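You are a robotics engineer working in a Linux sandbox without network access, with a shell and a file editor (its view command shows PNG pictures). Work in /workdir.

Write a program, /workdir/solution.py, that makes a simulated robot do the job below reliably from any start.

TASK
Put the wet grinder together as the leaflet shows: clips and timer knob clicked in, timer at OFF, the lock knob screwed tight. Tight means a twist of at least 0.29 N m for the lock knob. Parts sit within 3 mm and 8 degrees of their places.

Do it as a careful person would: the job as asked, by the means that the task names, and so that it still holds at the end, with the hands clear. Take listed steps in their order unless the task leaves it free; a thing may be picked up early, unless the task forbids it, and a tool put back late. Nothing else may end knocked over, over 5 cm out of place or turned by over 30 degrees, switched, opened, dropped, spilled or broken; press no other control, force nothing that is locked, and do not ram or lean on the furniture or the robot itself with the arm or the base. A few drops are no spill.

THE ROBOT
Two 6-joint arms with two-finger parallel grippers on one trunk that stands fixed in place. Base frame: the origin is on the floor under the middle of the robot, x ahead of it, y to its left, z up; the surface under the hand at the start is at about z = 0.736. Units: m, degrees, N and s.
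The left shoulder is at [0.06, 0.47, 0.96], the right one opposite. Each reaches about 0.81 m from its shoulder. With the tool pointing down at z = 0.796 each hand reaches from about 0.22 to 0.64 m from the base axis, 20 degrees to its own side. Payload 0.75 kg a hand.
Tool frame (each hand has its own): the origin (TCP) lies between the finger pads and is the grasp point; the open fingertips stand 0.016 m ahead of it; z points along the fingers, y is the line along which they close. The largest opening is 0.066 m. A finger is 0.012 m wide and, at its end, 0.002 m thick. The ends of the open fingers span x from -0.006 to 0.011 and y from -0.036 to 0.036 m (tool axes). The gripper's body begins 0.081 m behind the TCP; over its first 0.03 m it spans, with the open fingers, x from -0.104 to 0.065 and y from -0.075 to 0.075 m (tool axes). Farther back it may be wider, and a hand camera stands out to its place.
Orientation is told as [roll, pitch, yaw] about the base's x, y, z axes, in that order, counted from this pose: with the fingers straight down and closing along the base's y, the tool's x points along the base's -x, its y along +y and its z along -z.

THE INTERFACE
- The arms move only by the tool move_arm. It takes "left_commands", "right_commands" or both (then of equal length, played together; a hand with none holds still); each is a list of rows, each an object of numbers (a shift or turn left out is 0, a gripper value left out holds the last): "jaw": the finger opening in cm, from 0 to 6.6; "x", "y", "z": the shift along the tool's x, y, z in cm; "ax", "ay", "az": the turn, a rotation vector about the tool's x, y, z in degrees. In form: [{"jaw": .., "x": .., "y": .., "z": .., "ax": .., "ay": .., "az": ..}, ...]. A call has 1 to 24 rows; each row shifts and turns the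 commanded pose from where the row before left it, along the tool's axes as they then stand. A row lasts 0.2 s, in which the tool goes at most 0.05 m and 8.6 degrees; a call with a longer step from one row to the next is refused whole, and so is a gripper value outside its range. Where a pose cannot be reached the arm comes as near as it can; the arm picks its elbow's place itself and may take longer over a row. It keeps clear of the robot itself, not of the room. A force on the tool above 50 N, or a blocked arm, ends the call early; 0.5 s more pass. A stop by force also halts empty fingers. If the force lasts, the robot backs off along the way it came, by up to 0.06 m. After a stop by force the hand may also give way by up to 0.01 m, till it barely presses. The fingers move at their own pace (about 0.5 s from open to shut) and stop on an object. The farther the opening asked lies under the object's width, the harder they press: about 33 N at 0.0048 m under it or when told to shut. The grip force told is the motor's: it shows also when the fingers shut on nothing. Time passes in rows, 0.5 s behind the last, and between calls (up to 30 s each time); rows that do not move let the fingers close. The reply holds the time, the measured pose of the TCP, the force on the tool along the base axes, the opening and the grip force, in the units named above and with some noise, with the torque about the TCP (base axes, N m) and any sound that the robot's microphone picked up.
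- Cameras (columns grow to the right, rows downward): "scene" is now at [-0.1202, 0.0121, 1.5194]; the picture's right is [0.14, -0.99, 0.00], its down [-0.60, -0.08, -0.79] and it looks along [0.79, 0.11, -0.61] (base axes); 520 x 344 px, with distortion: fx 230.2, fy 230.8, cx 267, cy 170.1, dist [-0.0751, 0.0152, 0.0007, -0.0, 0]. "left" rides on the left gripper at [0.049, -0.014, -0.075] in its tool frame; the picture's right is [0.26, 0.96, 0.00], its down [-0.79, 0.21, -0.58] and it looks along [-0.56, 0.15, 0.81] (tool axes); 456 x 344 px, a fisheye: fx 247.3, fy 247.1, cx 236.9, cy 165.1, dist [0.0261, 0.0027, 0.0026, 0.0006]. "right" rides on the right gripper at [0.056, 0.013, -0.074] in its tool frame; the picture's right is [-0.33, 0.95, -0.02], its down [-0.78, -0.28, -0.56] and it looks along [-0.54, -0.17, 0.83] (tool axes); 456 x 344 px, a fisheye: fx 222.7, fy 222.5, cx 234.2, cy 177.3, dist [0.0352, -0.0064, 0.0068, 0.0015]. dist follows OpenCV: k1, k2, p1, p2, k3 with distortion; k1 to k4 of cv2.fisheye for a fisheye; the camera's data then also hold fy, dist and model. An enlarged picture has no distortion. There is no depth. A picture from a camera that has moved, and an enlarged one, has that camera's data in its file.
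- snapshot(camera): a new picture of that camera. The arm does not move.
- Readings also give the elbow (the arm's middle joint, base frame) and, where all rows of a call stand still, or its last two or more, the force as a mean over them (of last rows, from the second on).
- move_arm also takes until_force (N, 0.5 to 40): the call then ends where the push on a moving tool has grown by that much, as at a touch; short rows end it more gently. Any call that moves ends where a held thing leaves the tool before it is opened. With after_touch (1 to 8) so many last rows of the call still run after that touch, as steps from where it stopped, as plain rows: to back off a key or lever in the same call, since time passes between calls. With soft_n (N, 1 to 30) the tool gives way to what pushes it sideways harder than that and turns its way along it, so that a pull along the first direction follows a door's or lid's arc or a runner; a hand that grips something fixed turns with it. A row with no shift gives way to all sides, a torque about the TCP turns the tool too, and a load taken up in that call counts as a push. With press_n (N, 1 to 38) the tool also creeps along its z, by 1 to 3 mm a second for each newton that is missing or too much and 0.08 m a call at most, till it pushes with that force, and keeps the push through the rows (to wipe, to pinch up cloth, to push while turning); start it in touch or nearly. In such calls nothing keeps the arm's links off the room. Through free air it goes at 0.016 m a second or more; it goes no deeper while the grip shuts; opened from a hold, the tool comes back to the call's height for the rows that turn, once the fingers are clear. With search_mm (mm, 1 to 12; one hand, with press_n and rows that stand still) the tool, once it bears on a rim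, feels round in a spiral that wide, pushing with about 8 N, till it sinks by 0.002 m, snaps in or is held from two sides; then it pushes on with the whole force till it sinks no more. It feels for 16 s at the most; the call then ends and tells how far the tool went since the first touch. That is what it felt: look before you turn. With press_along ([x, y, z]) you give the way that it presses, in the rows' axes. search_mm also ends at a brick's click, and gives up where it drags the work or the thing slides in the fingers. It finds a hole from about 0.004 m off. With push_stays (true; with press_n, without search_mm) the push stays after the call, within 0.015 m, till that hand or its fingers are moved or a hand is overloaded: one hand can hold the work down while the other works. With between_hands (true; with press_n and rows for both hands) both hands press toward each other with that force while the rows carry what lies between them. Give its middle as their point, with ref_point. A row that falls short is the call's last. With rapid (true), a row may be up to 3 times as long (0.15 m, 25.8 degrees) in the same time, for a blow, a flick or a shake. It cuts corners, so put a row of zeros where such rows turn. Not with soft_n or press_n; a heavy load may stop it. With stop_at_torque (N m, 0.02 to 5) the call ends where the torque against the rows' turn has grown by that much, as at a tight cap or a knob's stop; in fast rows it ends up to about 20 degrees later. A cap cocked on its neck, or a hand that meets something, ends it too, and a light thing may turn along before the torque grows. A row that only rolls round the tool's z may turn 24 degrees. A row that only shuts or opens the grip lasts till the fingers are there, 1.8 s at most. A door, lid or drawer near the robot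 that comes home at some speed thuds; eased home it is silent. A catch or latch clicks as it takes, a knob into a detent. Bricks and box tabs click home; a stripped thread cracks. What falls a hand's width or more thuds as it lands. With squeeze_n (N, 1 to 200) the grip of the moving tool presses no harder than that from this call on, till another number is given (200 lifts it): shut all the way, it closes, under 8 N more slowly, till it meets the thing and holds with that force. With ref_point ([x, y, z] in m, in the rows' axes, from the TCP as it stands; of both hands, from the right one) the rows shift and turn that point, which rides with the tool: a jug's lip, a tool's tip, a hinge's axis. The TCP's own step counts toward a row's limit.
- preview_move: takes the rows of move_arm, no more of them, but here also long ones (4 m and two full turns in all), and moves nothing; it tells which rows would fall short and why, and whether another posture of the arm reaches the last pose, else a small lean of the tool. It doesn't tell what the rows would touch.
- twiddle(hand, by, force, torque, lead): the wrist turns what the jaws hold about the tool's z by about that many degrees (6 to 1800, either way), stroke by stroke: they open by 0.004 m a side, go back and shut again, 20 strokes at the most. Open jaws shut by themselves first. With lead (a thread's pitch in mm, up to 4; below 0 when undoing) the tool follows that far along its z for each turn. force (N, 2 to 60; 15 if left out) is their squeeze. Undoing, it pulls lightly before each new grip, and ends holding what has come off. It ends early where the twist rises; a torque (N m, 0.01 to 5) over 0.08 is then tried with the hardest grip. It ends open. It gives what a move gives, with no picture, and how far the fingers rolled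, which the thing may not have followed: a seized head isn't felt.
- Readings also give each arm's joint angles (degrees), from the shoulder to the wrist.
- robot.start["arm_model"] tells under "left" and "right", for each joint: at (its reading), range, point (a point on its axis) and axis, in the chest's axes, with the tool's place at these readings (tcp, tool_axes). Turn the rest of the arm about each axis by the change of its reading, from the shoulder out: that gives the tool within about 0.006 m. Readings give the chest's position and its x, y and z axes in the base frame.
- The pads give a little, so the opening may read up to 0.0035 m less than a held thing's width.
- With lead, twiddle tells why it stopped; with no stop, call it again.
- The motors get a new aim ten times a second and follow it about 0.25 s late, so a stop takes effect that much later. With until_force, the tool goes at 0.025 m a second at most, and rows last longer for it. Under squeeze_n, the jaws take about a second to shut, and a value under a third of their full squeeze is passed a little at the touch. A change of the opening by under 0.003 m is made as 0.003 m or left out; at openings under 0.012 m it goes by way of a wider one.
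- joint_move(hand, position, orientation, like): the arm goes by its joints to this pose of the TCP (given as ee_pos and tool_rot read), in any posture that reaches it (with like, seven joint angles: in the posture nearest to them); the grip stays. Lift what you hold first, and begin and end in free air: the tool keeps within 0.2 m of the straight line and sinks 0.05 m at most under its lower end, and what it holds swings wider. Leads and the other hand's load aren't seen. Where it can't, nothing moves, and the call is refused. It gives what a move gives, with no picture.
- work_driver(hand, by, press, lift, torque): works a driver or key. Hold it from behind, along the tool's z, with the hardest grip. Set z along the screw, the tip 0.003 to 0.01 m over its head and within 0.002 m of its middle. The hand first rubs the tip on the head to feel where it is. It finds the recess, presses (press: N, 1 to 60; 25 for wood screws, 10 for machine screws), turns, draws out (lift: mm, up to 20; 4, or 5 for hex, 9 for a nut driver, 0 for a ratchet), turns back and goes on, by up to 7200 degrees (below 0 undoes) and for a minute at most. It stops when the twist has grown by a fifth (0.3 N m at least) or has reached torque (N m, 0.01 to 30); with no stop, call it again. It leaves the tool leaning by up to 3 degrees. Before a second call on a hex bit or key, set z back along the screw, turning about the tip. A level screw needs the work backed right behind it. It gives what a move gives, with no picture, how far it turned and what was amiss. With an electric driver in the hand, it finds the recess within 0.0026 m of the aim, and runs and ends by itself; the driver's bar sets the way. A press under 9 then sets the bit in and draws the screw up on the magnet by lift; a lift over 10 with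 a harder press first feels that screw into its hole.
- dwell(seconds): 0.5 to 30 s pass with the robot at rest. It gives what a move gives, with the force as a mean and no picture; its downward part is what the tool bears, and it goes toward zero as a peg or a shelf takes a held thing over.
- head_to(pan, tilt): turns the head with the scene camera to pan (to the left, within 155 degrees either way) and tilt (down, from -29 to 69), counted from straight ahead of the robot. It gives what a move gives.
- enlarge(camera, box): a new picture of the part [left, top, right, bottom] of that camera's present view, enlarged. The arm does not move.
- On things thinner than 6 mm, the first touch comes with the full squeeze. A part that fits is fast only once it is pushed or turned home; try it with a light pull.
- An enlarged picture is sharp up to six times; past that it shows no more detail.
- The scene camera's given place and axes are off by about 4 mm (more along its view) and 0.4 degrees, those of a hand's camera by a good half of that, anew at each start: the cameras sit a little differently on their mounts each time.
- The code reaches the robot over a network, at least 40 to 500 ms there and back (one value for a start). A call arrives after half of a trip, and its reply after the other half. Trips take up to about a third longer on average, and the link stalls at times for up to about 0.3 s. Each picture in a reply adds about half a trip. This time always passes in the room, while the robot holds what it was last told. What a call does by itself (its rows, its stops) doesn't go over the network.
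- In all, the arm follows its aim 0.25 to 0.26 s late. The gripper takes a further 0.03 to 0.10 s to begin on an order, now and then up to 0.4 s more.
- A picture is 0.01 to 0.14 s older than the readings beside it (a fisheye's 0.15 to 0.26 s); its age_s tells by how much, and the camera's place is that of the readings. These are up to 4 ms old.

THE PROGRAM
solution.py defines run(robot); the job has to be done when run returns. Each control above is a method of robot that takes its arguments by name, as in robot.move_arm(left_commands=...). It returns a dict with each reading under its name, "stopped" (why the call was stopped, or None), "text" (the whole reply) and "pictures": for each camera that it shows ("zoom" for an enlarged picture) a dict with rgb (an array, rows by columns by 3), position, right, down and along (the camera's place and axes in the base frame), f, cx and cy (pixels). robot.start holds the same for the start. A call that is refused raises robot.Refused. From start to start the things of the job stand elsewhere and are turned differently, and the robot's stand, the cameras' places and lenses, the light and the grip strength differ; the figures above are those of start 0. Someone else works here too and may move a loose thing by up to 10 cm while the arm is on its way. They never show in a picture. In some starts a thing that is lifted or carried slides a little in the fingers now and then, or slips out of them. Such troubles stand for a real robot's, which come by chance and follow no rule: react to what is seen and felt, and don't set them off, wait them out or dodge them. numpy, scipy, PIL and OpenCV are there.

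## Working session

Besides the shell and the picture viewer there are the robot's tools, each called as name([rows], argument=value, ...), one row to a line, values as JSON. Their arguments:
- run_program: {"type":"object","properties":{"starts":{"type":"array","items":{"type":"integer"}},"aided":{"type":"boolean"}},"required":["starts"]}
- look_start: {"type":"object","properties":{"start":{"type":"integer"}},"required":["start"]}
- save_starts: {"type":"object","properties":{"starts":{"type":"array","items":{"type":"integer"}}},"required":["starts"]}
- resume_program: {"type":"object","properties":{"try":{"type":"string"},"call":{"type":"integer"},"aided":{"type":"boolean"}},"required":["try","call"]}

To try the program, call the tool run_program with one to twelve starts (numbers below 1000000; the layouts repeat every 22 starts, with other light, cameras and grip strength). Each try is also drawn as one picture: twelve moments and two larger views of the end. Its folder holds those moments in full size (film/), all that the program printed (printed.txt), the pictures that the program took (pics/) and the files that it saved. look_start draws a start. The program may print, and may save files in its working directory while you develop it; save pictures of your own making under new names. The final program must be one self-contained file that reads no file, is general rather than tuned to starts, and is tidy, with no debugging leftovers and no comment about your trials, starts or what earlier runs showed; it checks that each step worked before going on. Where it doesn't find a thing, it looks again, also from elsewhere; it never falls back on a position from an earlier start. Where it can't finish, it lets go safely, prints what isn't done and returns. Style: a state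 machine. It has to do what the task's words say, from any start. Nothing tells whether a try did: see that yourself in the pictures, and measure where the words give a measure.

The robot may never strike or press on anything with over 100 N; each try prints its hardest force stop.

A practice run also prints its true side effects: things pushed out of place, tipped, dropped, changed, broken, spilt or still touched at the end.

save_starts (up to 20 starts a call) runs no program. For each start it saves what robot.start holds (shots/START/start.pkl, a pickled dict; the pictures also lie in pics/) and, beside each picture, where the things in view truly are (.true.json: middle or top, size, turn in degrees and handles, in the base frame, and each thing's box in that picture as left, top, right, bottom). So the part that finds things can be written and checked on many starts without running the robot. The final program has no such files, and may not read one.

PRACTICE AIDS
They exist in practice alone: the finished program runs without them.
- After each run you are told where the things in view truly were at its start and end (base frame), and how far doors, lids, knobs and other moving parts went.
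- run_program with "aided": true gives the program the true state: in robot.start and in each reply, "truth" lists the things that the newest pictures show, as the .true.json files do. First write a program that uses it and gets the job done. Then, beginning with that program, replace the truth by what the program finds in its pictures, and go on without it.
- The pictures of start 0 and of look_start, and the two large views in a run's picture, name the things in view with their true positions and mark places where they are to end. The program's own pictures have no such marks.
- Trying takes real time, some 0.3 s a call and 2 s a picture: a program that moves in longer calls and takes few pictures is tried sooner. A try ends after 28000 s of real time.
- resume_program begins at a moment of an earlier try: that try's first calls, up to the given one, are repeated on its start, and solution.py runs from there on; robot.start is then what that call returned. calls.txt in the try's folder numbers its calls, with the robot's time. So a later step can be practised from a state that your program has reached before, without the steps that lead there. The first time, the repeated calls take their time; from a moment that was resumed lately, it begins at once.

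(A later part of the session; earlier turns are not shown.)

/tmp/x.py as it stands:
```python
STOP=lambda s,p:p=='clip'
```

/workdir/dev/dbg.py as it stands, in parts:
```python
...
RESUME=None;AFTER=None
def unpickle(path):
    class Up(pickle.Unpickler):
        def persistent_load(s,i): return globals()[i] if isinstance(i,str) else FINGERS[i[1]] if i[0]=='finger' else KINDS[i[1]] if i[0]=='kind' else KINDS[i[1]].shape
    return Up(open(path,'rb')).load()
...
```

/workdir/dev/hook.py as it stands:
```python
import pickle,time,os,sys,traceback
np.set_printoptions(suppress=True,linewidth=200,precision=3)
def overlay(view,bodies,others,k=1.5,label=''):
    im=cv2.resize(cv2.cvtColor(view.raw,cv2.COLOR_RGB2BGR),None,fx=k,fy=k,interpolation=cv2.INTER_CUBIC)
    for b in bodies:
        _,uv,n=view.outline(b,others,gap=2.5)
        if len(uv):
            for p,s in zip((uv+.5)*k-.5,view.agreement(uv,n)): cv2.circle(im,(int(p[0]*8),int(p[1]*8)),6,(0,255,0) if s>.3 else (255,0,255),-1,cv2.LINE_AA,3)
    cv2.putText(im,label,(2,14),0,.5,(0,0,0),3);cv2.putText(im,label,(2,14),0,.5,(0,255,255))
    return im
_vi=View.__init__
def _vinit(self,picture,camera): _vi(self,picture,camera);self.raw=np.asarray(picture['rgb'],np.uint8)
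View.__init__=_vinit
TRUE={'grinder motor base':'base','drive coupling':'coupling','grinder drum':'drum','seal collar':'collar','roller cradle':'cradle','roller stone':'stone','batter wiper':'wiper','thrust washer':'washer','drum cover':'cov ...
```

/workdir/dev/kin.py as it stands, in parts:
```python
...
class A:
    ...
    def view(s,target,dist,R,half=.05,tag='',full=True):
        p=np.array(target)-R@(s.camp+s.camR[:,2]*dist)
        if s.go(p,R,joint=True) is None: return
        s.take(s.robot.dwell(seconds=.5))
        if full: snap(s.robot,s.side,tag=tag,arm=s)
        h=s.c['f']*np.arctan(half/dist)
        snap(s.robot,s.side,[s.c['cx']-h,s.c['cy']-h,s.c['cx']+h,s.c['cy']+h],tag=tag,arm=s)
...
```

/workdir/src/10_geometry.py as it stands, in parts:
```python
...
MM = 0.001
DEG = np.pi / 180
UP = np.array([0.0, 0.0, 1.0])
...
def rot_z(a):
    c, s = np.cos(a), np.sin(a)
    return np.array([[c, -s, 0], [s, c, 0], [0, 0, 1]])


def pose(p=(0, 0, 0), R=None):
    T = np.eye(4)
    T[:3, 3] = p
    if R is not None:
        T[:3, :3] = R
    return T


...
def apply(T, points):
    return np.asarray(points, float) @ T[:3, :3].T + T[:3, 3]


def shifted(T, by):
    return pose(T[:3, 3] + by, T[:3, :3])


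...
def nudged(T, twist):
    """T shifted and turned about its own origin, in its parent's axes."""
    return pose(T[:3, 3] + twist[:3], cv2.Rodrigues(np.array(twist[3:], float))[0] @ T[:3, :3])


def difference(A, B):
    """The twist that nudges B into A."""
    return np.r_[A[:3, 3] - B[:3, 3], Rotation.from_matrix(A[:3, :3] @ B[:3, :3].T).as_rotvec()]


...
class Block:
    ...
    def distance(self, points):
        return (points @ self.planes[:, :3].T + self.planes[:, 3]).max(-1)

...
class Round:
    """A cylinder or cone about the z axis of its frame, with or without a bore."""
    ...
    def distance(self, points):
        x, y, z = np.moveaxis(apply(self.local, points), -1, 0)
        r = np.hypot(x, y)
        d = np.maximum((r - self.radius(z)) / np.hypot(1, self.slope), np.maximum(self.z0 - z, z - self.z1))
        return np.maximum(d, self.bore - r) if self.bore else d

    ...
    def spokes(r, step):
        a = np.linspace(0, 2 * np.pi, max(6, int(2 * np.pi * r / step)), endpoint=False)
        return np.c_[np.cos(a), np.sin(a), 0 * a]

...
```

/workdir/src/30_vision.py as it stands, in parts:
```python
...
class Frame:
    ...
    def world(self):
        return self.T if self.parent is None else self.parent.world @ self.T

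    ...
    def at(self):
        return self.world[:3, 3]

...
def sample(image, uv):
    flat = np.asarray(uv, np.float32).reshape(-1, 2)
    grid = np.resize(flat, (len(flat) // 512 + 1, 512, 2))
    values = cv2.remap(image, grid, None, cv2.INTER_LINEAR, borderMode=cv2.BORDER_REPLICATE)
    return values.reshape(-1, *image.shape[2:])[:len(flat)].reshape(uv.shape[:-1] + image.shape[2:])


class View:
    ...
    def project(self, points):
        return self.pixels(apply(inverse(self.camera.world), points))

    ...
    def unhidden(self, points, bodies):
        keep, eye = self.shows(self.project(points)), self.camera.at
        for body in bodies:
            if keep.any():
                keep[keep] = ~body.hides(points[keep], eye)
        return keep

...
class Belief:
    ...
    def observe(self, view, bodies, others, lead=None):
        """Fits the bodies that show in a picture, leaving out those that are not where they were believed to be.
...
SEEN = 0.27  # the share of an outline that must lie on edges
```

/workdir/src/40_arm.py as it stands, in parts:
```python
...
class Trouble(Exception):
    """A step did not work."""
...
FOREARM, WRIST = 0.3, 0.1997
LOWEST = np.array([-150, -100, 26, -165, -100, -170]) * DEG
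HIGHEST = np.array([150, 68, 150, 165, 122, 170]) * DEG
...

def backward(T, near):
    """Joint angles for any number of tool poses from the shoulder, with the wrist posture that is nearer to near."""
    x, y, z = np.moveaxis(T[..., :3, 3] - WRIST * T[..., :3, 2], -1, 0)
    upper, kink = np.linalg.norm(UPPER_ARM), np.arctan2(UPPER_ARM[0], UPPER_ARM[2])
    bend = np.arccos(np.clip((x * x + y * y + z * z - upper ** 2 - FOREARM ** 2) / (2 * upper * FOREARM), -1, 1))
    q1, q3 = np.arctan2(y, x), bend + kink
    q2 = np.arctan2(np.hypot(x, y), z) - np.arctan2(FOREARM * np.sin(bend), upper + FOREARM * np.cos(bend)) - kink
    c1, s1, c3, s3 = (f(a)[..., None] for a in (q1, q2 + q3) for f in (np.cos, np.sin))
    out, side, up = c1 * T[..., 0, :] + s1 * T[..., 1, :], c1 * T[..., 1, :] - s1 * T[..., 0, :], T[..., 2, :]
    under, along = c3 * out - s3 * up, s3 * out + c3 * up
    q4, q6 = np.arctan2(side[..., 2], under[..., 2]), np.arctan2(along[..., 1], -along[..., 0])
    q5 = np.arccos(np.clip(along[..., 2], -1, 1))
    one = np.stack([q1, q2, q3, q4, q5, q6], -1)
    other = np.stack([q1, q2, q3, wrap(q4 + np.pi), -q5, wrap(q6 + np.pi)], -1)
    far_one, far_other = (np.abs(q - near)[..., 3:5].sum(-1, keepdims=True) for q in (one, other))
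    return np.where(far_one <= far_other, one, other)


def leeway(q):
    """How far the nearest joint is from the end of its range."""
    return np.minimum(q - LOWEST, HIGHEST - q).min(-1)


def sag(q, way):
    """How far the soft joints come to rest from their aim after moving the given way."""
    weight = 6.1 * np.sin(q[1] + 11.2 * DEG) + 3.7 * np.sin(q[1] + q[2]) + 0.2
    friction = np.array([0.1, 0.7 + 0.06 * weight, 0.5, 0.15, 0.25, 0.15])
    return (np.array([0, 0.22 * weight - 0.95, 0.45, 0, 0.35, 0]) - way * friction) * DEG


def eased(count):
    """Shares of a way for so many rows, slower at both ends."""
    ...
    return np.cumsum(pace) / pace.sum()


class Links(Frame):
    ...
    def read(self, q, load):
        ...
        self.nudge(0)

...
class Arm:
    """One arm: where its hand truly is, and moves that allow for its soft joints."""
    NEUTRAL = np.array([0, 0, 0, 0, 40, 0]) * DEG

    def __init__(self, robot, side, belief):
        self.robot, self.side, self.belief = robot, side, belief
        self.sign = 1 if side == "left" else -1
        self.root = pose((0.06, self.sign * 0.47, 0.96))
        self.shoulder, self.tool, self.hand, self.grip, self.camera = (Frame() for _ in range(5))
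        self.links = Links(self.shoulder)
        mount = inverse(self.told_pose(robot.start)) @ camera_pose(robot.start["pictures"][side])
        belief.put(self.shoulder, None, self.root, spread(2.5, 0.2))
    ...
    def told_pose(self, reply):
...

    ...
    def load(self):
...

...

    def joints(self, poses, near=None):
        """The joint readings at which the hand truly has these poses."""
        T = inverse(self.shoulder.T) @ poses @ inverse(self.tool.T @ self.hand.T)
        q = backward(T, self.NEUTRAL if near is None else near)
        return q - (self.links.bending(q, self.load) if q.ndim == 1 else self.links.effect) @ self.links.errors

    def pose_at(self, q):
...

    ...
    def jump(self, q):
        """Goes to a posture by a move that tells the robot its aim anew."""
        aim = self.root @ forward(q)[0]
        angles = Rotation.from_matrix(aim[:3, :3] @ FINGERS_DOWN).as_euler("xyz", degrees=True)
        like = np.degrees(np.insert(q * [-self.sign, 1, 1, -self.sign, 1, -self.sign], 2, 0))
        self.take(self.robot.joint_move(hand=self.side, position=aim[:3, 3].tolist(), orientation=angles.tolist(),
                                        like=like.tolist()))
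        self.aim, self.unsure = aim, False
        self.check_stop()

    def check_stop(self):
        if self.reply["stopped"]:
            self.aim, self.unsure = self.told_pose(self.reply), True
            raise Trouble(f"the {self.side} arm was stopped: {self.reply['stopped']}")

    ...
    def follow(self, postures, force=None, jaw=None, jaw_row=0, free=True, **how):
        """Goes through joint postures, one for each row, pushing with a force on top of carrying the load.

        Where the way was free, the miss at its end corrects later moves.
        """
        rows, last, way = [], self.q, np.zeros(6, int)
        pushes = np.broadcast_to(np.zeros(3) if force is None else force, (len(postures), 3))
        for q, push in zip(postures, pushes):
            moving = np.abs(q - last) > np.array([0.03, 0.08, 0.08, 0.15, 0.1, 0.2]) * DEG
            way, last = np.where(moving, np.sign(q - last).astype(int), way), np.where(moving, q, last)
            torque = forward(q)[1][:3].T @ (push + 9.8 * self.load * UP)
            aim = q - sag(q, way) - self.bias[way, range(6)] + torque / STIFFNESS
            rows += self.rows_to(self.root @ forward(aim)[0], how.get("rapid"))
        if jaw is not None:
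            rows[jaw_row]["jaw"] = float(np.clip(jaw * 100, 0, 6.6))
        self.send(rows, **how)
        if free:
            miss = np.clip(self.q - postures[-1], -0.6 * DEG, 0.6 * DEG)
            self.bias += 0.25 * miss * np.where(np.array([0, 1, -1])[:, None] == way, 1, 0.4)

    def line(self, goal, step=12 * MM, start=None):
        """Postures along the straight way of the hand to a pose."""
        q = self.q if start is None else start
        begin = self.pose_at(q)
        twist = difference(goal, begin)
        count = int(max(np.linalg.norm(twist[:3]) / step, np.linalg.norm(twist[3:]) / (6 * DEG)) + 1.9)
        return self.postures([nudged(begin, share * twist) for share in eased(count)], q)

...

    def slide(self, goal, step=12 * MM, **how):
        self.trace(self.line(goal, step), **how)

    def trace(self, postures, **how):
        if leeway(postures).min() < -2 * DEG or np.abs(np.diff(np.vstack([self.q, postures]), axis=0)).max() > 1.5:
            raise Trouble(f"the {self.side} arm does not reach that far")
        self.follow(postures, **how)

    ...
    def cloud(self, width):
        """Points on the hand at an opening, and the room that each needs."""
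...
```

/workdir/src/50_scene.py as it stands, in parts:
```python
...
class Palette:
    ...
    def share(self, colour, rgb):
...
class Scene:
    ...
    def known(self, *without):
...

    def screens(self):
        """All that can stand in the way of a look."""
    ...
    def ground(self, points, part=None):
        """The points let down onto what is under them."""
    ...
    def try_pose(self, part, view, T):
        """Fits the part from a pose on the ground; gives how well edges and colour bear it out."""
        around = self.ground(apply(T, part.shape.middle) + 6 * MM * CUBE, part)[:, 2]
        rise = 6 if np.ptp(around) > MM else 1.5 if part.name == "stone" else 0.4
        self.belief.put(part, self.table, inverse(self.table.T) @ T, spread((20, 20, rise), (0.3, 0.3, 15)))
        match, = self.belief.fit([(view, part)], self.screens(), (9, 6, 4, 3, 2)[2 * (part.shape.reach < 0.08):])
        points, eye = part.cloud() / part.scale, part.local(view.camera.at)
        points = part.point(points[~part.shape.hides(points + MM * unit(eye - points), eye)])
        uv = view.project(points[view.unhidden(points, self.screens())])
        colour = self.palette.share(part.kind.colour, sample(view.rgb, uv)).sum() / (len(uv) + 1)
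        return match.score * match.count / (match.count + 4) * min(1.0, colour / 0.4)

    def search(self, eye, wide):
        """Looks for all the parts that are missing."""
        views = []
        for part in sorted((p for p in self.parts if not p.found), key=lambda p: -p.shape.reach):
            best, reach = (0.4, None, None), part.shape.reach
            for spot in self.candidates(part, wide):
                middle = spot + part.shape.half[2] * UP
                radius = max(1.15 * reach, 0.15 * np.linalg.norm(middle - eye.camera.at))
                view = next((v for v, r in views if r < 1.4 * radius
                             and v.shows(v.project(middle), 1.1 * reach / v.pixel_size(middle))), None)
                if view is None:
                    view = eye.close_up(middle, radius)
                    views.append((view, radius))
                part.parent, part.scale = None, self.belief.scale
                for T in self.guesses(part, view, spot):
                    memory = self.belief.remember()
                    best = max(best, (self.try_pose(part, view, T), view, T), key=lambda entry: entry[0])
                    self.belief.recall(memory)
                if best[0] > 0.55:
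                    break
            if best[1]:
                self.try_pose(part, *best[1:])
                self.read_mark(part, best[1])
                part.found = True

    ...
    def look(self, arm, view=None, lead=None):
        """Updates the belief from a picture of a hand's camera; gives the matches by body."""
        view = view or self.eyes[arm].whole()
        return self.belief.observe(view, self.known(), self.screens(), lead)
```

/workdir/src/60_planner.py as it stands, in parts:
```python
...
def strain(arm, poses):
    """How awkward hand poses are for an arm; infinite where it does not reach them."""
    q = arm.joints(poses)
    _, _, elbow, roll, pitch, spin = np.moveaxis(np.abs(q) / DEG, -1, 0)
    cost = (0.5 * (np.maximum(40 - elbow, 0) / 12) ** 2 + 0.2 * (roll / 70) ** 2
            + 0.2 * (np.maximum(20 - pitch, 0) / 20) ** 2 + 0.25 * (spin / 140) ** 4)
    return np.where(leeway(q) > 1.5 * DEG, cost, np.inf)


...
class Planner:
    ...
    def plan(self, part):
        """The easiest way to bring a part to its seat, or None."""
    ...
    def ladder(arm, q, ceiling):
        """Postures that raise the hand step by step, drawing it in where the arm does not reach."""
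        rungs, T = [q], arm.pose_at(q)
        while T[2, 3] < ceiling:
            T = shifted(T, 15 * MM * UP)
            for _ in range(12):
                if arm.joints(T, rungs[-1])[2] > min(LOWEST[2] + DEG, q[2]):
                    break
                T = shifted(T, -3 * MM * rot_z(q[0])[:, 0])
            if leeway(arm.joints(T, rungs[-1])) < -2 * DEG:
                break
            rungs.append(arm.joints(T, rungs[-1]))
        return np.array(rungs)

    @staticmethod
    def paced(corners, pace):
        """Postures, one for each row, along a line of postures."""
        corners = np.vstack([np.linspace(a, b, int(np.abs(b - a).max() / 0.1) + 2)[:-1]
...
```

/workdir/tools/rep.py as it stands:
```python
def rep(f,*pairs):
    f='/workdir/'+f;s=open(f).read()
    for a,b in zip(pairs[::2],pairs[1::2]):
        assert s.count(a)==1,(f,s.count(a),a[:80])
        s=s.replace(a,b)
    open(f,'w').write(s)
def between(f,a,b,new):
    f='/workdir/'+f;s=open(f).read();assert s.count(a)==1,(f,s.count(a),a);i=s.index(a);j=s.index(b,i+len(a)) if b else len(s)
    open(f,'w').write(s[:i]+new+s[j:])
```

```bash
cd /workdir; cat > tools/calls.py <<'E'
import pickle,sys,glob
d=sorted(glob.glob('/workdir/runs/'+sys.argv[1]+'*'))[-1]
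for n,k,kw,r in pickle.load(open(d+'/calls.pkl','rb')):
    if str(n) in sys.argv[2:]: print(n,k,{a:(len(b) if 'comm' in a else b) for a,b in kw.items()},r['text'])
E
python tools/calls.py 016 54 55; python tools/mont.py /tmp/a.png 3 0.75 runs/016_start11/v0{20,26,32,48,50,56}.jpg; ls runs/016_start11/film
```

```text
54 move_arm {'right_commands': 24} time_s: 88.5
left_ee_pos: [0.2524, 0.4393, 1.0782]
left_tool_rot: [-0.4, -0.6, 0.8]
left_contact_force: [7.7, 0.5, 5.3]
left_moment: [-0.15, -0.27, -0.02]
left_gripper_width: 0.066
left_grip_force: 0.1
left_joint angles: [8.8, -31.5, 0.0, 115.6, 0.3, 95.3, 9.6]
left_elbow: [-0.045, 0.486, 1.2469]
right_ee_pos: [0.4134, -0.1232, 1.0176]
right_tool_rot: [3.4, -60.4, 40.1]
right_contact_force: [-8.5, -10.7, -0.2]
right_moment: [-0.4, 0.21, -0.18]
right_gripper_width: 0.0507
right_grip_force: 33.4
right_joint angles: [44.7, -0.2, 0.0, 118.9, 149.2, -1.0, -147.0]
right_elbow: [0.1019, -0.429, 1.2601]
right hand out of reach, approached as far as the arm can: row 17 (row 17: the arm can't take that pose from this posture; short by 0.02 m and 3.0 degrees)
right joints allow a turn about the tool's z of: [340.0, -110.0]
chest position: [0.0001, 0.0, 0.9599]
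chest axes: [[1.0, 0.0, 0.0], [0.0, 1.0, 0.0], [0.0, 0.0, 1.0]]
head pan, tilt: [0.0, 46.9]
55 move_arm {'right_commands': 4} time_s: 90.0
left_ee_pos: [0.2524, 0.4393, 1.0782]
left_tool_rot: [-0.4, -0.6, 0.8]
left_contact_force: [7.0, 0.4, 5.4]
left_moment: [-0.09, -0.25, 0.01]
left_gripper_width: 0.066
left_grip_force: 0.0
left_joint angles: [8.8, -31.5, 0.0, 115.6, 0.3, 95.3, 9.6]
left_elbow: [-0.045, 0.486, 1.2469]
right_ee_pos: [0.4514, -0.1369, 0.9963]
right_tool_rot: [-2.8, -56.5, 34.8]
right_contact_force: [-4.7, -4.3, 2.2]
right_moment: [0.07, 0.05, -0.02]
right_gripper_width: 0.0507
right_grip_force: 33.0
right_joint angles: [44.6, 5.6, 0.0, 113.6, 114.0, -12.0, -109.0]
right_elbow: [0.1228, -0.4081, 1.2531]
right joints allow a turn about the tool's z of: [280.0, -70.0]
chest position: [0.0001, 0.0, 0.9599]
chest axes: [[1.0, 0.0, 0.0], [0.0, 1.0, 0.0], [0.0, 0.0, 1.0]]
head pan, tilt: [0.0, 46.9]
00_0s.png
01_11s.png
02_24s.png
03_39s.png
04_52s.png
05_64s.png
06_70s.png
07_81s.png
08_94s.png
09_109s.png
10_124s.png
11_138s.png
```

View /tmp/a.png

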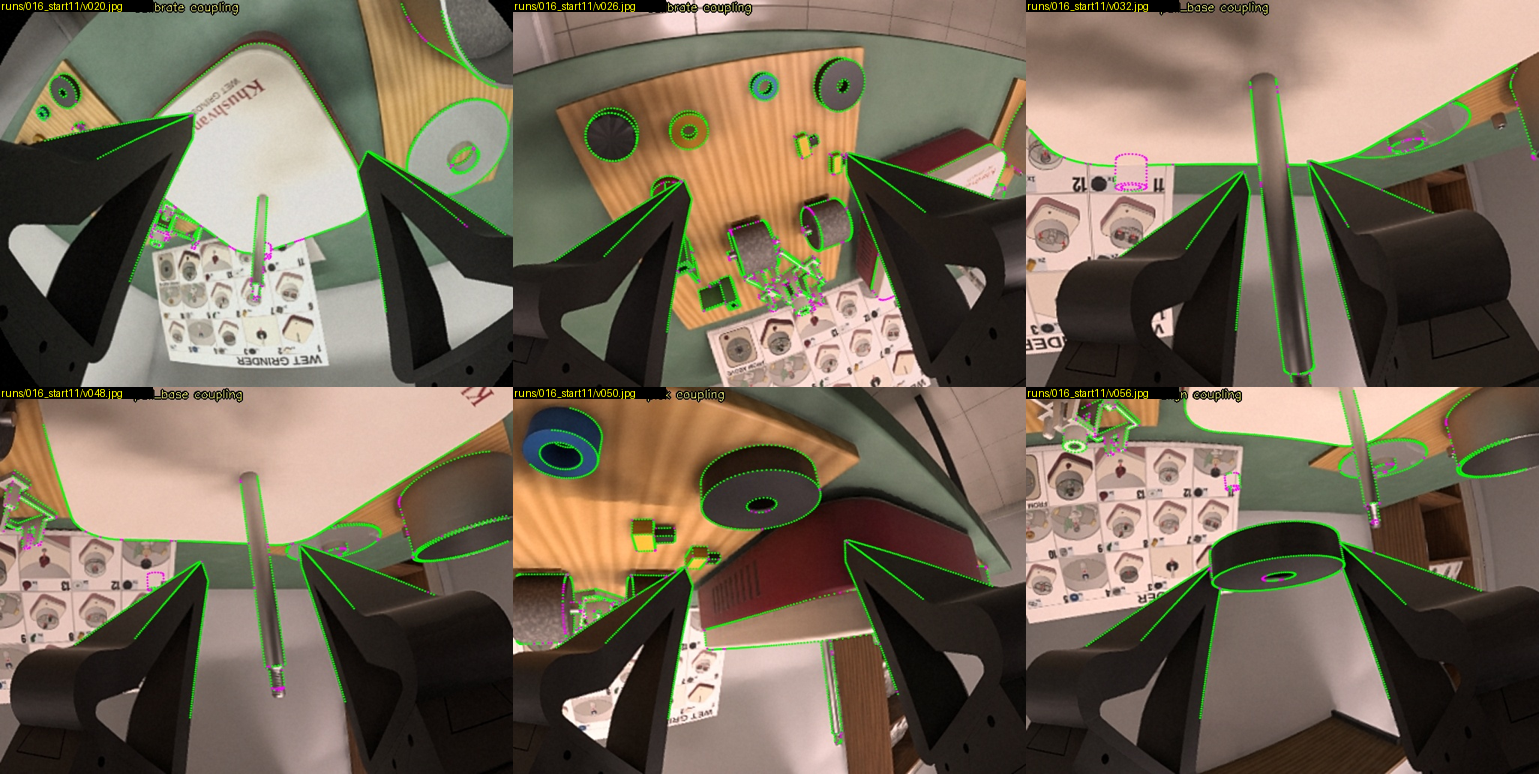

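```bash
cd /workdir
PYTHONPATH=tools python - <<'E'
from rep import *
between('src/40_arm.py','''    q5 = np.arccos(np.clip(along''','def leeway','''    return np.stack([q1, q2, q3, q4, np.arccos(np.clip(along[..., 2], -1, 1)), q6], -1)


''')
rep('src/40_arm.py','def backward(T, near):','def backward(T):',', with the wrist posture that is nearer to near."""','."""',
'-165, -100, -170]) * DEG','-165, 11, -170]) * DEG  # the wrist stays bent: straight, it may flip',
'''    NEUTRAL = np.array([0, 0, 0, 0, 40, 0]) * DEG
''','','def joints(self, poses, near=None):','def joints(self, poses):','backward(T, self.NEUTRAL if near is None else near)','backward(T)',
'self.aim, self.unsure = aim, False','self.aim = aim','''        if self.reply["stopped"]:
            self.aim, self.unsure = self.told_pose(self.reply), True
            raise Trouble(f"the {self.side} arm was stopped: {self.reply['stopped']}")''','''        if self.reply["stopped"] or "out of reach" in self.reply["text"]:
            self.aim = None
            raise Trouble(f"the {self.side} arm was stopped: {self.reply['stopped'] or 'out of reach'}")''',
'''        rows, last, way = [], self.q, np.zeros(6, int)
''','''        if self.aim is None:
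            self.jump(self.q - sag(self.q, 0) - self.bias[0])
        rows, last, way = [], self.q, np.zeros(6, int)
''')
between('src/40_arm.py','    def line(self','    def slide','''    def line(self, goal, step):
        """Postures along the straight way of the hand to a pose."""
        twist = difference(goal, self.hand.world)
        count = int(max(np.linalg.norm(twist[:3]) / step, np.linalg.norm(twist[3:]) / (6 * DEG)) + 1.9)
        return np.array([self.joints(nudged(self.hand.world, share * twist)) for share in eased(count)])

''')
rep('src/40_arm.py','leeway(postures).min() < -2 * DEG or','leeway(postures).min() < -3 * DEG or')
rep('src/60_planner.py','np.maximum(20 - pitch, 0) / 20) ** 2','np.maximum(28 - pitch, 0) / 8) ** 2')
between('src/60_planner.py','            for _ in range(12):','        return np.array(rungs)','''            for _ in range(12):
                q = arm.joints(T)
                if q[2] < min(LOWEST[2] + DEG, rungs[0][2]):
                    T = shifted(T, -3 * MM * rot_z(q[0])[:, 0])
                elif q[4] < min(18 * DEG, rungs[0][4]) or abs(q[3] - rungs[-1][3]) > 15 * DEG:
                    T = pose(T[:3, 3], arm.pose_at(np.r_[q[:3], rungs[-1][3:]])[:3, :3])
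                else:
                    break
            if leeway(q) < -2 * DEG:
                break
            rungs.append(q)
''')
rep('src/50_scene.py','''        return match.score * match.count / (match.count + 4) * min(1.0, colour / 0.4)
''','''        return match.score * match.count / (match.count + 4) * min(1.0, colour / 0.4, self.apart(part, view) / 0.4)

    def apart(self, part, view):
        """The share of the ground around a part that shows bare, as it does not around a picture of the part."""
        ring = self.ground(part.middle + (part.shape.reach + 4 * MM) * Round.spokes(1, 0.15), part)
        ring = ring[view.unhidden(ring + MM * UP, self.screens() + [part])]
        rgb = sample(view.rgb, view.project(ring))
        bare = self.palette.share("wood", rgb) + self.palette.share("table", rgb)
        return np.maximum(bare, ring[:, 2] > self.table.at[2] + 0.02).sum() / (len(ring) + 0.1)
''','''        return self.belief.observe(view, self.known(), self.screens(), lead)
''','''        matches = self.belief.observe(view, self.known(), self.screens(), lead)
        if sum(match.count * (match.score - 0.45) for match in matches.values()) > 0:
            for part, match in matches.items():
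                if part.parent is self.table and part is not self.base and match.count > 20 and match.score < 0.6 * SEEN:
                    part.found = False
        return matches
''','best, reach = (0.4, None, None)','best, reach = (0.44, None, None)')
E
python tools/build.py dev/hook.py dev/dbg.py /tmp/x.py; python tools/calls.py 016 33 34 35 | grep -E "right_(ee|joint|cont)"
```

```text
1900 lines
right_ee_pos: [0.6133, -0.0093, 0.8481]
right_contact_force: [1.7, 1.5, 5.3]
right_joint angles: [40.5, 59.4, 0.0, 44.4, -4.9, 31.8, 6.0]
right_ee_pos: [0.6125, -0.0083, 0.848]
right_contact_force: [18.1, 16.9, -6.3]
right_joint angles: [40.7, 59.4, 0.0, 44.4, -5.6, 31.8, 6.4]
right_ee_pos: [0.6131, -0.0082, 0.8486]
right_contact_force: [15.1, 12.7, -6.1]
right_joint angles: [40.6, 59.4, 0.0, 44.4, -5.0, 31.5, 5.6]
```

run_program(starts=[11,9], aided=true)

```text
start 11: the program ran to its end; ended at 151 s after 91 calls; force stops 0; side effects: wg drum is still touched; picture: runs/017_start11/film.png
truly, at the start (base frame, m): grinder motor base middle [0.596, -0.011, 0.853], turned -83.0 degrees; drive coupling middle [0.359, -0.193, 0.76], turned 165.0 degrees; grinder drum middle [0.48, 0.319, 0.799], turned -44.0 degrees; seal collar middle [0.349, -0.269, 0.759], turned 68.0 degrees; roller cradle middle [0.651, -0.256, 0.786], turned -149.0 degrees; roller stone middle [0.52, -0.213, 0.782], turned 90.0 degrees; batter wiper middle [0.603, -0.367, 0.776], turned -175.0 degrees; roller stone middle [0.519, -0.306, 0.782], turned 90.0 degrees; batter wiper middle [0.516, -0.383, 0.776], turned -80.0 degrees; thrust washer middle [0.374, -0.339, 0.759], turned -29.0 degrees; drum cover middle [0.725, 0.28, 0.767], turned -136.0 degrees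; axle clip middle [0.45, -0.187, 0.759], turned 94.0 degrees; axle clip middle [0.416, -0.228, 0.759], turned 102.0 degrees; lock knob middle [0.354, -0.398, 0.768], turned -10.0 degrees; timer knob middle [0.431, -0.374, 0.766], turned 67.0 degrees; parts board middle [0.518, -0.302, 0.752], turned -90.0 degrees
truly, at the end (base frame, m): grinder motor base middle [0.485, -0.029, 0.853], turned -88.0 degrees; drive coupling middle [0.506, -0.028, 0.832], turned 49.0 degrees; grinder drum middle [0.483, 0.319, 0.799], turned -46.0 degrees; seal collar middle [0.349, -0.269, 0.759], turned 68.0 degrees; roller cradle middle [0.651, -0.256, 0.786], turned -149.0 degrees; roller stone middle [0.52, -0.213, 0.782], turned 90.0 degrees; batter wiper middle [0.603, -0.367, 0.776], turned -175.0 degrees; roller stone middle [0.519, -0.306, 0.782], turned 90.0 degrees; batter wiper middle [0.516, -0.383, 0.776], turned -80.0 degrees; thrust washer middle [0.374, -0.339, 0.759], turned -29.0 degrees; drum cover middle [0.725, 0.28, 0.767], turned -136.0 degrees; axle clip middle [0.45, -0.187, 0.759], turned 94.0 degrees; axle clip middle [0.416, -0.228, 0.759], turned 102.0 degrees; lock knob middle [0.354, -0.398, 0.768], turned -10.0 degrees; timer knob middle [0.431, -0.374, 0.766], turned 67.0 degrees; parts board middle [0.604, 0.28, 0.75], turned -97.0 degrees
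the fingers did not get round the drum
the fingers did not get round the drum
the fingers did not get round the drum
left: ['drum']

start 9: the program ran to its end; ended at 99 s after 71 calls; force stops 1, the hardest at 50 N; side effects: wg coupling is still touched; picture: runs/017_start9/film.png
truly, at the start (base frame, m): grinder motor base middle [0.464, -0.025, 0.851], turned -105.0 degrees; drive coupling middle [0.319, -0.24, 0.756], turned 156.0 degrees; grinder drum middle [0.374, 0.299, 0.795], turned -61.0 degrees; seal collar middle [0.306, -0.312, 0.755], turned 138.0 degrees; roller cradle middle [0.594, -0.287, 0.783], turned 132.0 degrees; roller stone middle [0.469, -0.258, 0.778], turned 94.0 degrees; batter wiper middle [0.614, -0.399, 0.772], turned 120.0 degrees; roller stone middle [0.475, -0.333, 0.779], turned 80.0 degrees; batter wiper middle [0.425, -0.375, 0.772], turned 2.0 degrees; thrust washer middle [0.301, -0.396, 0.755], turned -64.0 degrees; drum cover middle [0.64, 0.259, 0.763], turned -22.0 degrees; axle clip middle [0.368, -0.277, 0.762], turned 25.0 degrees; axle clip middle [0.404, -0.306, 0.762], turned 40.0 degrees; lock knob middle [0.331, -0.439, 0.765], turned 145.0 degrees; timer knob middle [0.365, -0.399, 0.763], turned -122.0 degrees; parts board middle [0.474, -0.347, 0.747], turned -86.0 degrees
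truly, at the end (base frame, m): grinder motor base middle [0.456, -0.032, 0.851], turned -106.0 degrees; drive coupling middle [0.476, -0.031, 0.972], turned 43.0 degrees; grinder drum middle [0.374, 0.299, 0.795], turned -61.0 degrees; seal collar middle [0.306, -0.311, 0.755], turned 138.0 degrees; roller cradle middle [0.594, -0.287, 0.783], turned 132.0 degrees; roller stone middle [0.469, -0.258, 0.779], turned 94.0 degrees; batter wiper middle [0.614, -0.399, 0.772], turned 120.0 degrees; roller stone middle [0.475, -0.333, 0.779], turned 80.0 degrees; batter wiper middle [0.425, -0.375, 0.772], turned 2.0 degrees; thrust washer middle [0.301, -0.396, 0.755], turned -64.0 degrees; drum cover middle [0.64, 0.259, 0.763], turned -22.0 degrees; axle clip middle [0.368, -0.277, 0.762], turned 25.0 degrees; axle clip middle [0.404, -0.305, 0.762], turned 40.0 degrees; lock knob middle [0.331, -0.439, 0.765], turned 145.0 degrees; timer knob middle [0.365, -0.399, 0.763], turned -122.0 degrees; parts board middle [0.507, 0.263, 0.745], turned -91.0 degrees
the right arm was stopped: stopped in row 5 (right hand): the force on the tool passed its limit at 50 N (the readings are from after the stop); the commanded pose is now the measured one
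the coupling does not go into its place
left: ['coupling']
```

```bash
cd /workdir; sed -n '/== choose/,$p' runs/017_start11/log.txt | cut -c1-200
```

```text
45 70s == choose coupling cpu 19
45 70s plan coupling right 2.5 135.0 False
45 70s == pick coupling cpu 20
47 76s   look 5 base:0.67/34 coup:0.89/182  base[-1.0, -0.7, -4.4] coup[0.1, -0.3, -0.7]
49 79s at grip [0.473, 0.294, -0.725]
50 81s width 50.2 50.8
51 82s == carry coupling cpu 20
53 90s == align coupling cpu 21
54 90s   look 5 base:0.92/234 coup:0.78/178 crad:0.60/197  base[-1.0, -0.5, -4.1] coup[1.0, 1.1, -1.3]
54 90s align [0.4, 1.0, 0.2, 0.1, 0.1, 0.6] [-0.016, -0.089, 0.604, 0.077, -0.291, -0.103]
55 92s == insert coupling cpu 21
56 93s insert 124.1 [-0.3, -1.6, 121.9] [3.0, 4.6, 6.6]
57 94s insert 106.1 [0.7, 0.3, 108.2] [5.1, 6.2, 6.5]
58 98s insert -2.0 [1.4, 1.1, -0.5] [2.1, 4.9, 7.2]
58 98s == release coupling cpu 21
61 101s   look 5 base:0.84/786 coup:0.75/122 crad:0.34/119  base[-0.9, -0.6, -4.2] coup[0.0, -0.5, -0.7]
61 101s seated coupling True [0.564, 0.292, -0.371, -0.076, 0.269, -0.165]
61 101s == choose drum cpu 21
61 101s plan drum left 1.5 145.0 False
61 101s == pick drum cpu 22
65 111s   look 4 base:0.28/137 drum:0.88/245 crad:0.02/12  base[-0.9, -0.8, -4.3] drum[-0.6, -2.3, -0.9]
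68 115s at grip [5.2, -1.0, 11.9]
68 115s TROUBLE the fingers did not get round the drum
68 115s == recover drum cpu 22
71 122s == choose drum cpu 22
71 122s == find drum cpu 22
74 122s == choose drum cpu 23
74 122s plan drum left 1.5 145.0 False
74 122s == pick drum cpu 23
76 128s   look 3 base:0.26/136 drum:0.90/246  base[-0.8, -0.9, -4.3] drum[0.7, -1.5, -1.6]
80 133s at grip [4.5, -0.4, 11.5]
80 133s TROUBLE the fingers did not get round the drum
80 133s == recover drum cpu 24
83 140s == choose drum cpu 24
83 140s == find drum cpu 24
85 140s == choose drum cpu 25
85 140s plan drum left 1.5 145.0 False
85 140s == pick drum cpu 25
87 146s   look 3 base:0.30/137 drum:0.89/245  base[-0.8, -0.9, -4.2] drum[0.4, -1.5, -1.7]
91 151s at grip [5.2, -1.0, 11.6]
91 151s TROUBLE the fingers did not get round the drum
```

```bash
cd /workdir; sed -n '/== pull/,$p' runs/017_start9/log.txt | cut -c1-170 | head -50; ls runs/017_start9/ runs/017_start11/film | grep -v ck_ | tr '\n' ' '
```

```text
30 40s == pull_base coupling cpu 13
30 40s shift [-0.07, -0.02, 0.0]
32 47s   look 5 base:0.76/875 crad:0.39/184  base[2.2, -2.1, -4.3]
35 50s at grip [0.6, 0.3, -1.1]
36 51s width 9.0 11.5
37 54s TROUBLE the right arm was stopped: stopped in row 5 (right hand): the force on the tool passed its limit at 50 N (the readings are from after the stop); the comman
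37 54s == recover coupling cpu 17
41 62s == choose coupling cpu 17
41 62s plan coupling right 2.8 135.0 False
41 62s == pick coupling cpu 18
43 67s   look 4 base:0.50/32 coup:0.94/182  base[10.2, 5.4, -3.9] coup[2.1, 0.1, -1.9]
47 72s at grip [0.3, 1.8, 1.6]
48 73s width 50.2 52.3
49 75s == carry coupling cpu 18
51 82s == align coupling cpu 18
52 82s   look 4 base:0.36/232 coup:0.76/171 crad:0.60/231  base[7.2, 6.4, -4.1] coup[6.4, 0.2, -0.3]
52 82s align [-4.2, 2.5, 1.3, 0.7, -0.7, -3.0] [-0.5, -1.7, 0.6, -1.1, 0.4, -1.3]
54 83s   look 4 base:0.35/236 coup:0.80/169 crad:0.60/291  base[6.7, 6.4, -4.3] coup[7.7, 0.0, -1.1]
54 83s align [-2.0, 1.5, 3.0, 0.4, -0.2, -0.5] [-0.7, -1.9, 1.0, -1.3, 0.5, -1.5]
56 86s == insert coupling cpu 19
57 87s insert 127.7 [2.3, 1.2, 136.6] [7.1, 10.9, 13.9]
58 88s == align coupling cpu 19
59 88s   look 4 base:0.35/247 coup:0.75/167 crad:0.60/308  base[6.4, 6.2, -4.4] coup[7.6, -1.0, -2.9]
59 88s align [-1.2, 1.7, 0.3, 3.5, -9.1, -0.6] [-0.9, -1.9, 0.3, -1.2, 9.8, -2.4]
61 89s   look 4 base:0.36/208 coup:0.75/167 crad:0.62/183  base[6.2, 6.2, -4.3] coup[6.2, -1.5, -2.3]
61 89s align [1.0, 0.8, 3.0, 0.2, -0.7, -0.1] [-1.0, -2.0, 0.5, -1.4, 10.0, -2.5]
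64 92s == insert coupling cpu 19
65 94s insert 127.7 [0.3, 0.3, 137.4] [2.9, 4.8, 10.8]
66 95s == align coupling cpu 19
67 95s   look 4 base:0.35/212 coup:0.83/168 crad:0.65/157  base[6.1, 6.1, -4.4] coup[7.4, -0.7, -2.1]
67 95s align [-0.6, 0.8, 1.5, 0.9, -1.8, -0.5] [-1.1, -2.1, 0.6, -1.4, 11.9, -2.8]
69 97s == insert coupling cpu 20
70 98s insert 127.8 [0.7, 0.3, 137.6] [0.0, 0.4, 10.8]
71 99s TROUBLE the coupling does not go into its place
runs/017_start11/film: 00_0s.png 01_11s.png 02_23s.png 03_37s.png 04_50s.png 05_63s.png 06_82s.png 07_94s.png 08_106s.png 09_121s.png 10_136s.png 11_151s.png  runs/017_start9/: calls.pkl calls.txt film film.png log.txt pics printed.txt solution.py v014.jpg v016.jpg v018.jpg v020.jpg v024.jpg v026.jpg v028.jpg v030.jpg v032.jpg v043.jpg v052.jpg v054.jpg v059.jpg v061.jpg v067.jpg 
```

View /workdir/runs/017_start11/film.png

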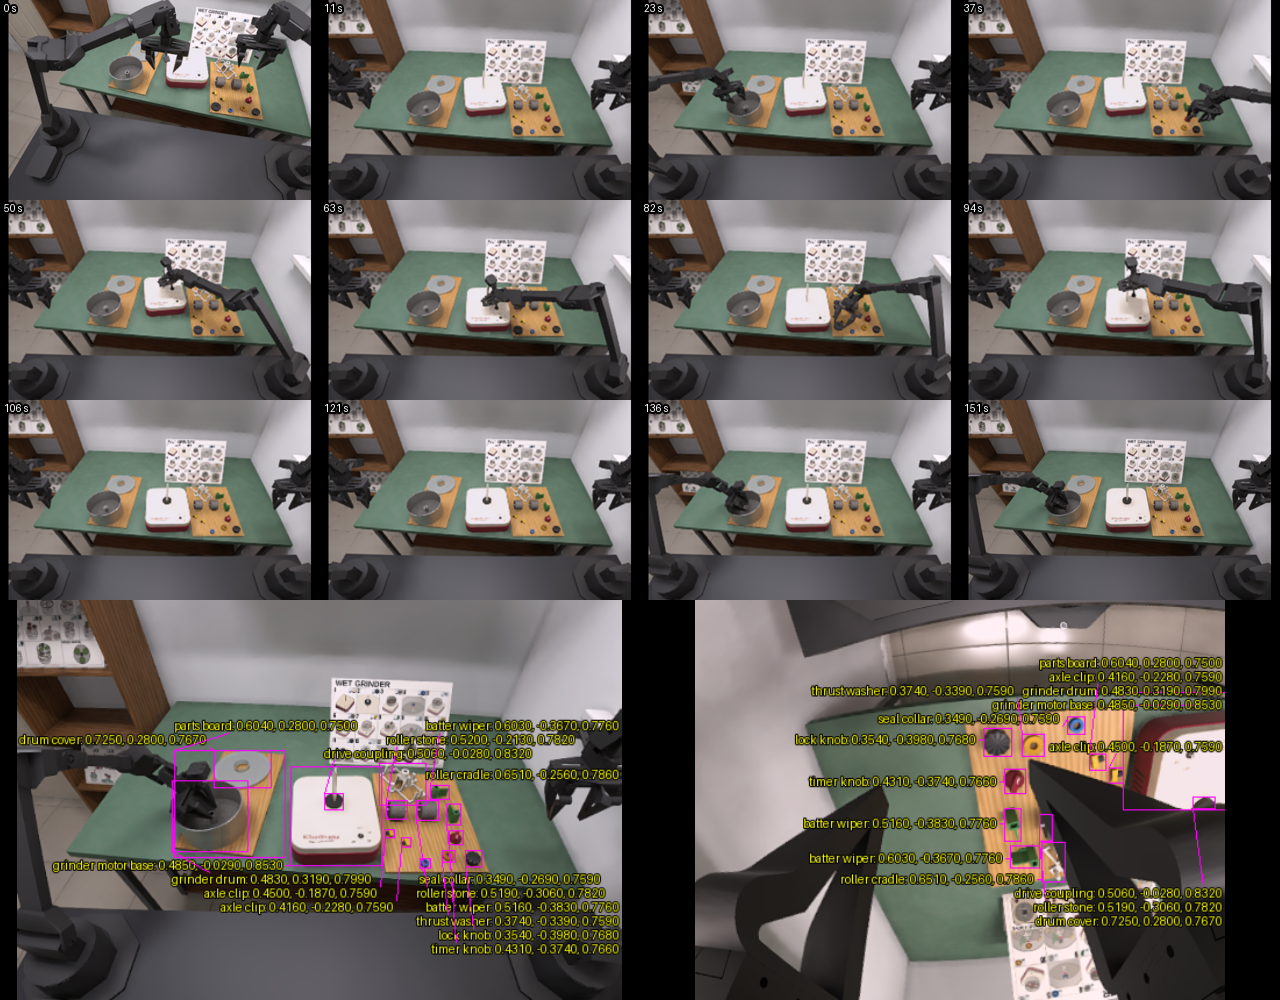

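```bash
cd /workdir; python tools/calls.py 017_start9 35 36 37 38 | grep -E "right_(ee|joint|cont|tool|mom)"; cat > dev/off.py <<'E'
import glob
for f in sorted(glob.glob('/workdir/src/*.py'))+['/workdir/dev/hook.py','/workdir/dev/dbg.py']: exec(compile(open(f).read(),f,'exec'))
def note(*w): print(*w)
def ck(run,n): return unpickle(sorted(glob.glob('/workdir/runs/%s/ck_%s*'%(run,n)))[-1])
E
cat > /tmp/b.py <<'E'
exec(open('dev/off.py').read())
J=ck('017_start11','068');a=J.arm;d=J.part
print(J.plan.grip,np.degrees(a.q))
p,need=a.cloud(a.width)
for T in(a.hand.world,d.world@J.plan.grip):
    D=d.distance(apply(T,p),.03);i=np.argsort(D)[:400:25];print(np.c_[p[i],D[i]]*1000)
E
python /tmp/b.py; python tools/mont.py /tmp/a.png 3 0.75 runs/017_start11/v065.jpg runs/017_start9/v0{30,32}.jpg; python tools/mont.py /tmp/b.png 3 1 runs/017_start11/film/11* $(ls runs/017_start9/pics/*zoom*png | head -2); python -c "
import cv2,numpy as np
a,b=cv2.imread('/tmp/a.png'),cv2.imread('/tmp/b.png');w=min(a.shape[1],b.shape[1]);cv2.imwrite('/tmp/a.png',np.vstack([a[:,:w],b[:,:w]]))"
```

```text
right_ee_pos: [0.4921, -0.0406, 0.843]
right_tool_rot: [-1.3, -49.7, -14.6]
right_contact_force: [6.1, 11.1, -6.7]
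right_moment: [0.05, -0.08, 0.03]
right_joint angles: [58.8, 53.5, 0.0, 59.7, -54.9, 64.2, 98.2]
right_ee_pos: [0.4927, -0.0388, 0.8433]
right_tool_rot: [-0.6, -49.8, -14.8]
right_contact_force: [14.6, 22.9, -1.3]
right_moment: [-0.15, 0.09, -0.24]
right_joint angles: [58.8, 53.5, 0.0, 59.8, -55.1, 63.7, 98.6]
right_ee_pos: [0.4843, -0.0453, 0.8433]
right_tool_rot: [0.8, -50.3, -16.0]
right_contact_force: [-17.4, -24.4, 2.1]
right_moment: [0.15, -0.1, 0.3]
right_joint angles: [59.3, 50.9, 0.0, 65.1, -56.9, 62.0, 102.5]
right_ee_pos: [0.4842, -0.0456, 0.8434]
right_tool_rot: [0.6, -50.3, -16.0]
right_contact_force: [-4.5, -8.6, 1.0]
right_moment: [0.25, 0.0, 0.24]
right_joint angles: [59.3, 51.0, 0.0, 65.0, -56.8, 62.2, 102.4]
[[ 0.142  0.985 -0.1    0.001]
 [ 0.807 -0.174 -0.565  0.004]
 [-0.574 -0.    -0.819  0.048]
 [ 0.     0.     0.     1.   ]] [ -4.989  31.537 101.757 -45.136  52.865 116.093]
[[ 54.081 -22.317 -69.073   1.406]
 [ 10.567 -21.017  -0.267   8.186]
 [ 32.56  -43.75  -72.574  12.236]
 [  0.1    20.575   4.075  13.764]
 [  9.042 -21.9    -8.95   15.628]
 [ 54.081 -28.317 -93.073  16.952]
 [ -3.723 -29.412  -2.938  17.895]
 [ 11.408  22.158  -4.608  19.295]
 [ 32.56  -39.125 -52.826  20.929]
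 [ 26.037 -43.75  -80.347  22.342]
 [ 24.    -45.6   -80.     23.196]
 [  7.608  43.75  -68.077  24.198]
 [ 13.933  22.783 -17.633  25.266]
 [-11.185  26.773  -6.946  26.324]
 [ 14.     43.75  -44.923  27.376]
 [ 21.614  39.125 -82.901  28.255]]
[[ 54.081 -22.317 -69.073  -0.484]
 [  2.383 -19.692  12.758   7.908]
 [  3.308  20.575   4.075   9.232]
 [ -1.425  21.458  -4.608  10.347]
 [ -5.462 -22.558   9.085  11.414]
 [  4.992 -21.458  -4.608  12.214]
 [ 34.9    34.5   -62.7    13.488]
 [ 26.037 -25.25  -80.347  14.48 ]
 [ 27.479  25.25  -76.391  15.505]
 [ 24.     25.333 -80.     16.211]
 [ -2.108 -22.783 -17.633  17.571]
 [ 31.52  -28.317 -93.073  18.345]
 [ 24.    -25.333 -89.333  19.596]
 [ 26.995  25.25  -67.83   20.477]
 [ 29.753 -39.125 -48.559  21.741]
 [ 11.621  34.5   -84.663  22.87 ]]
```

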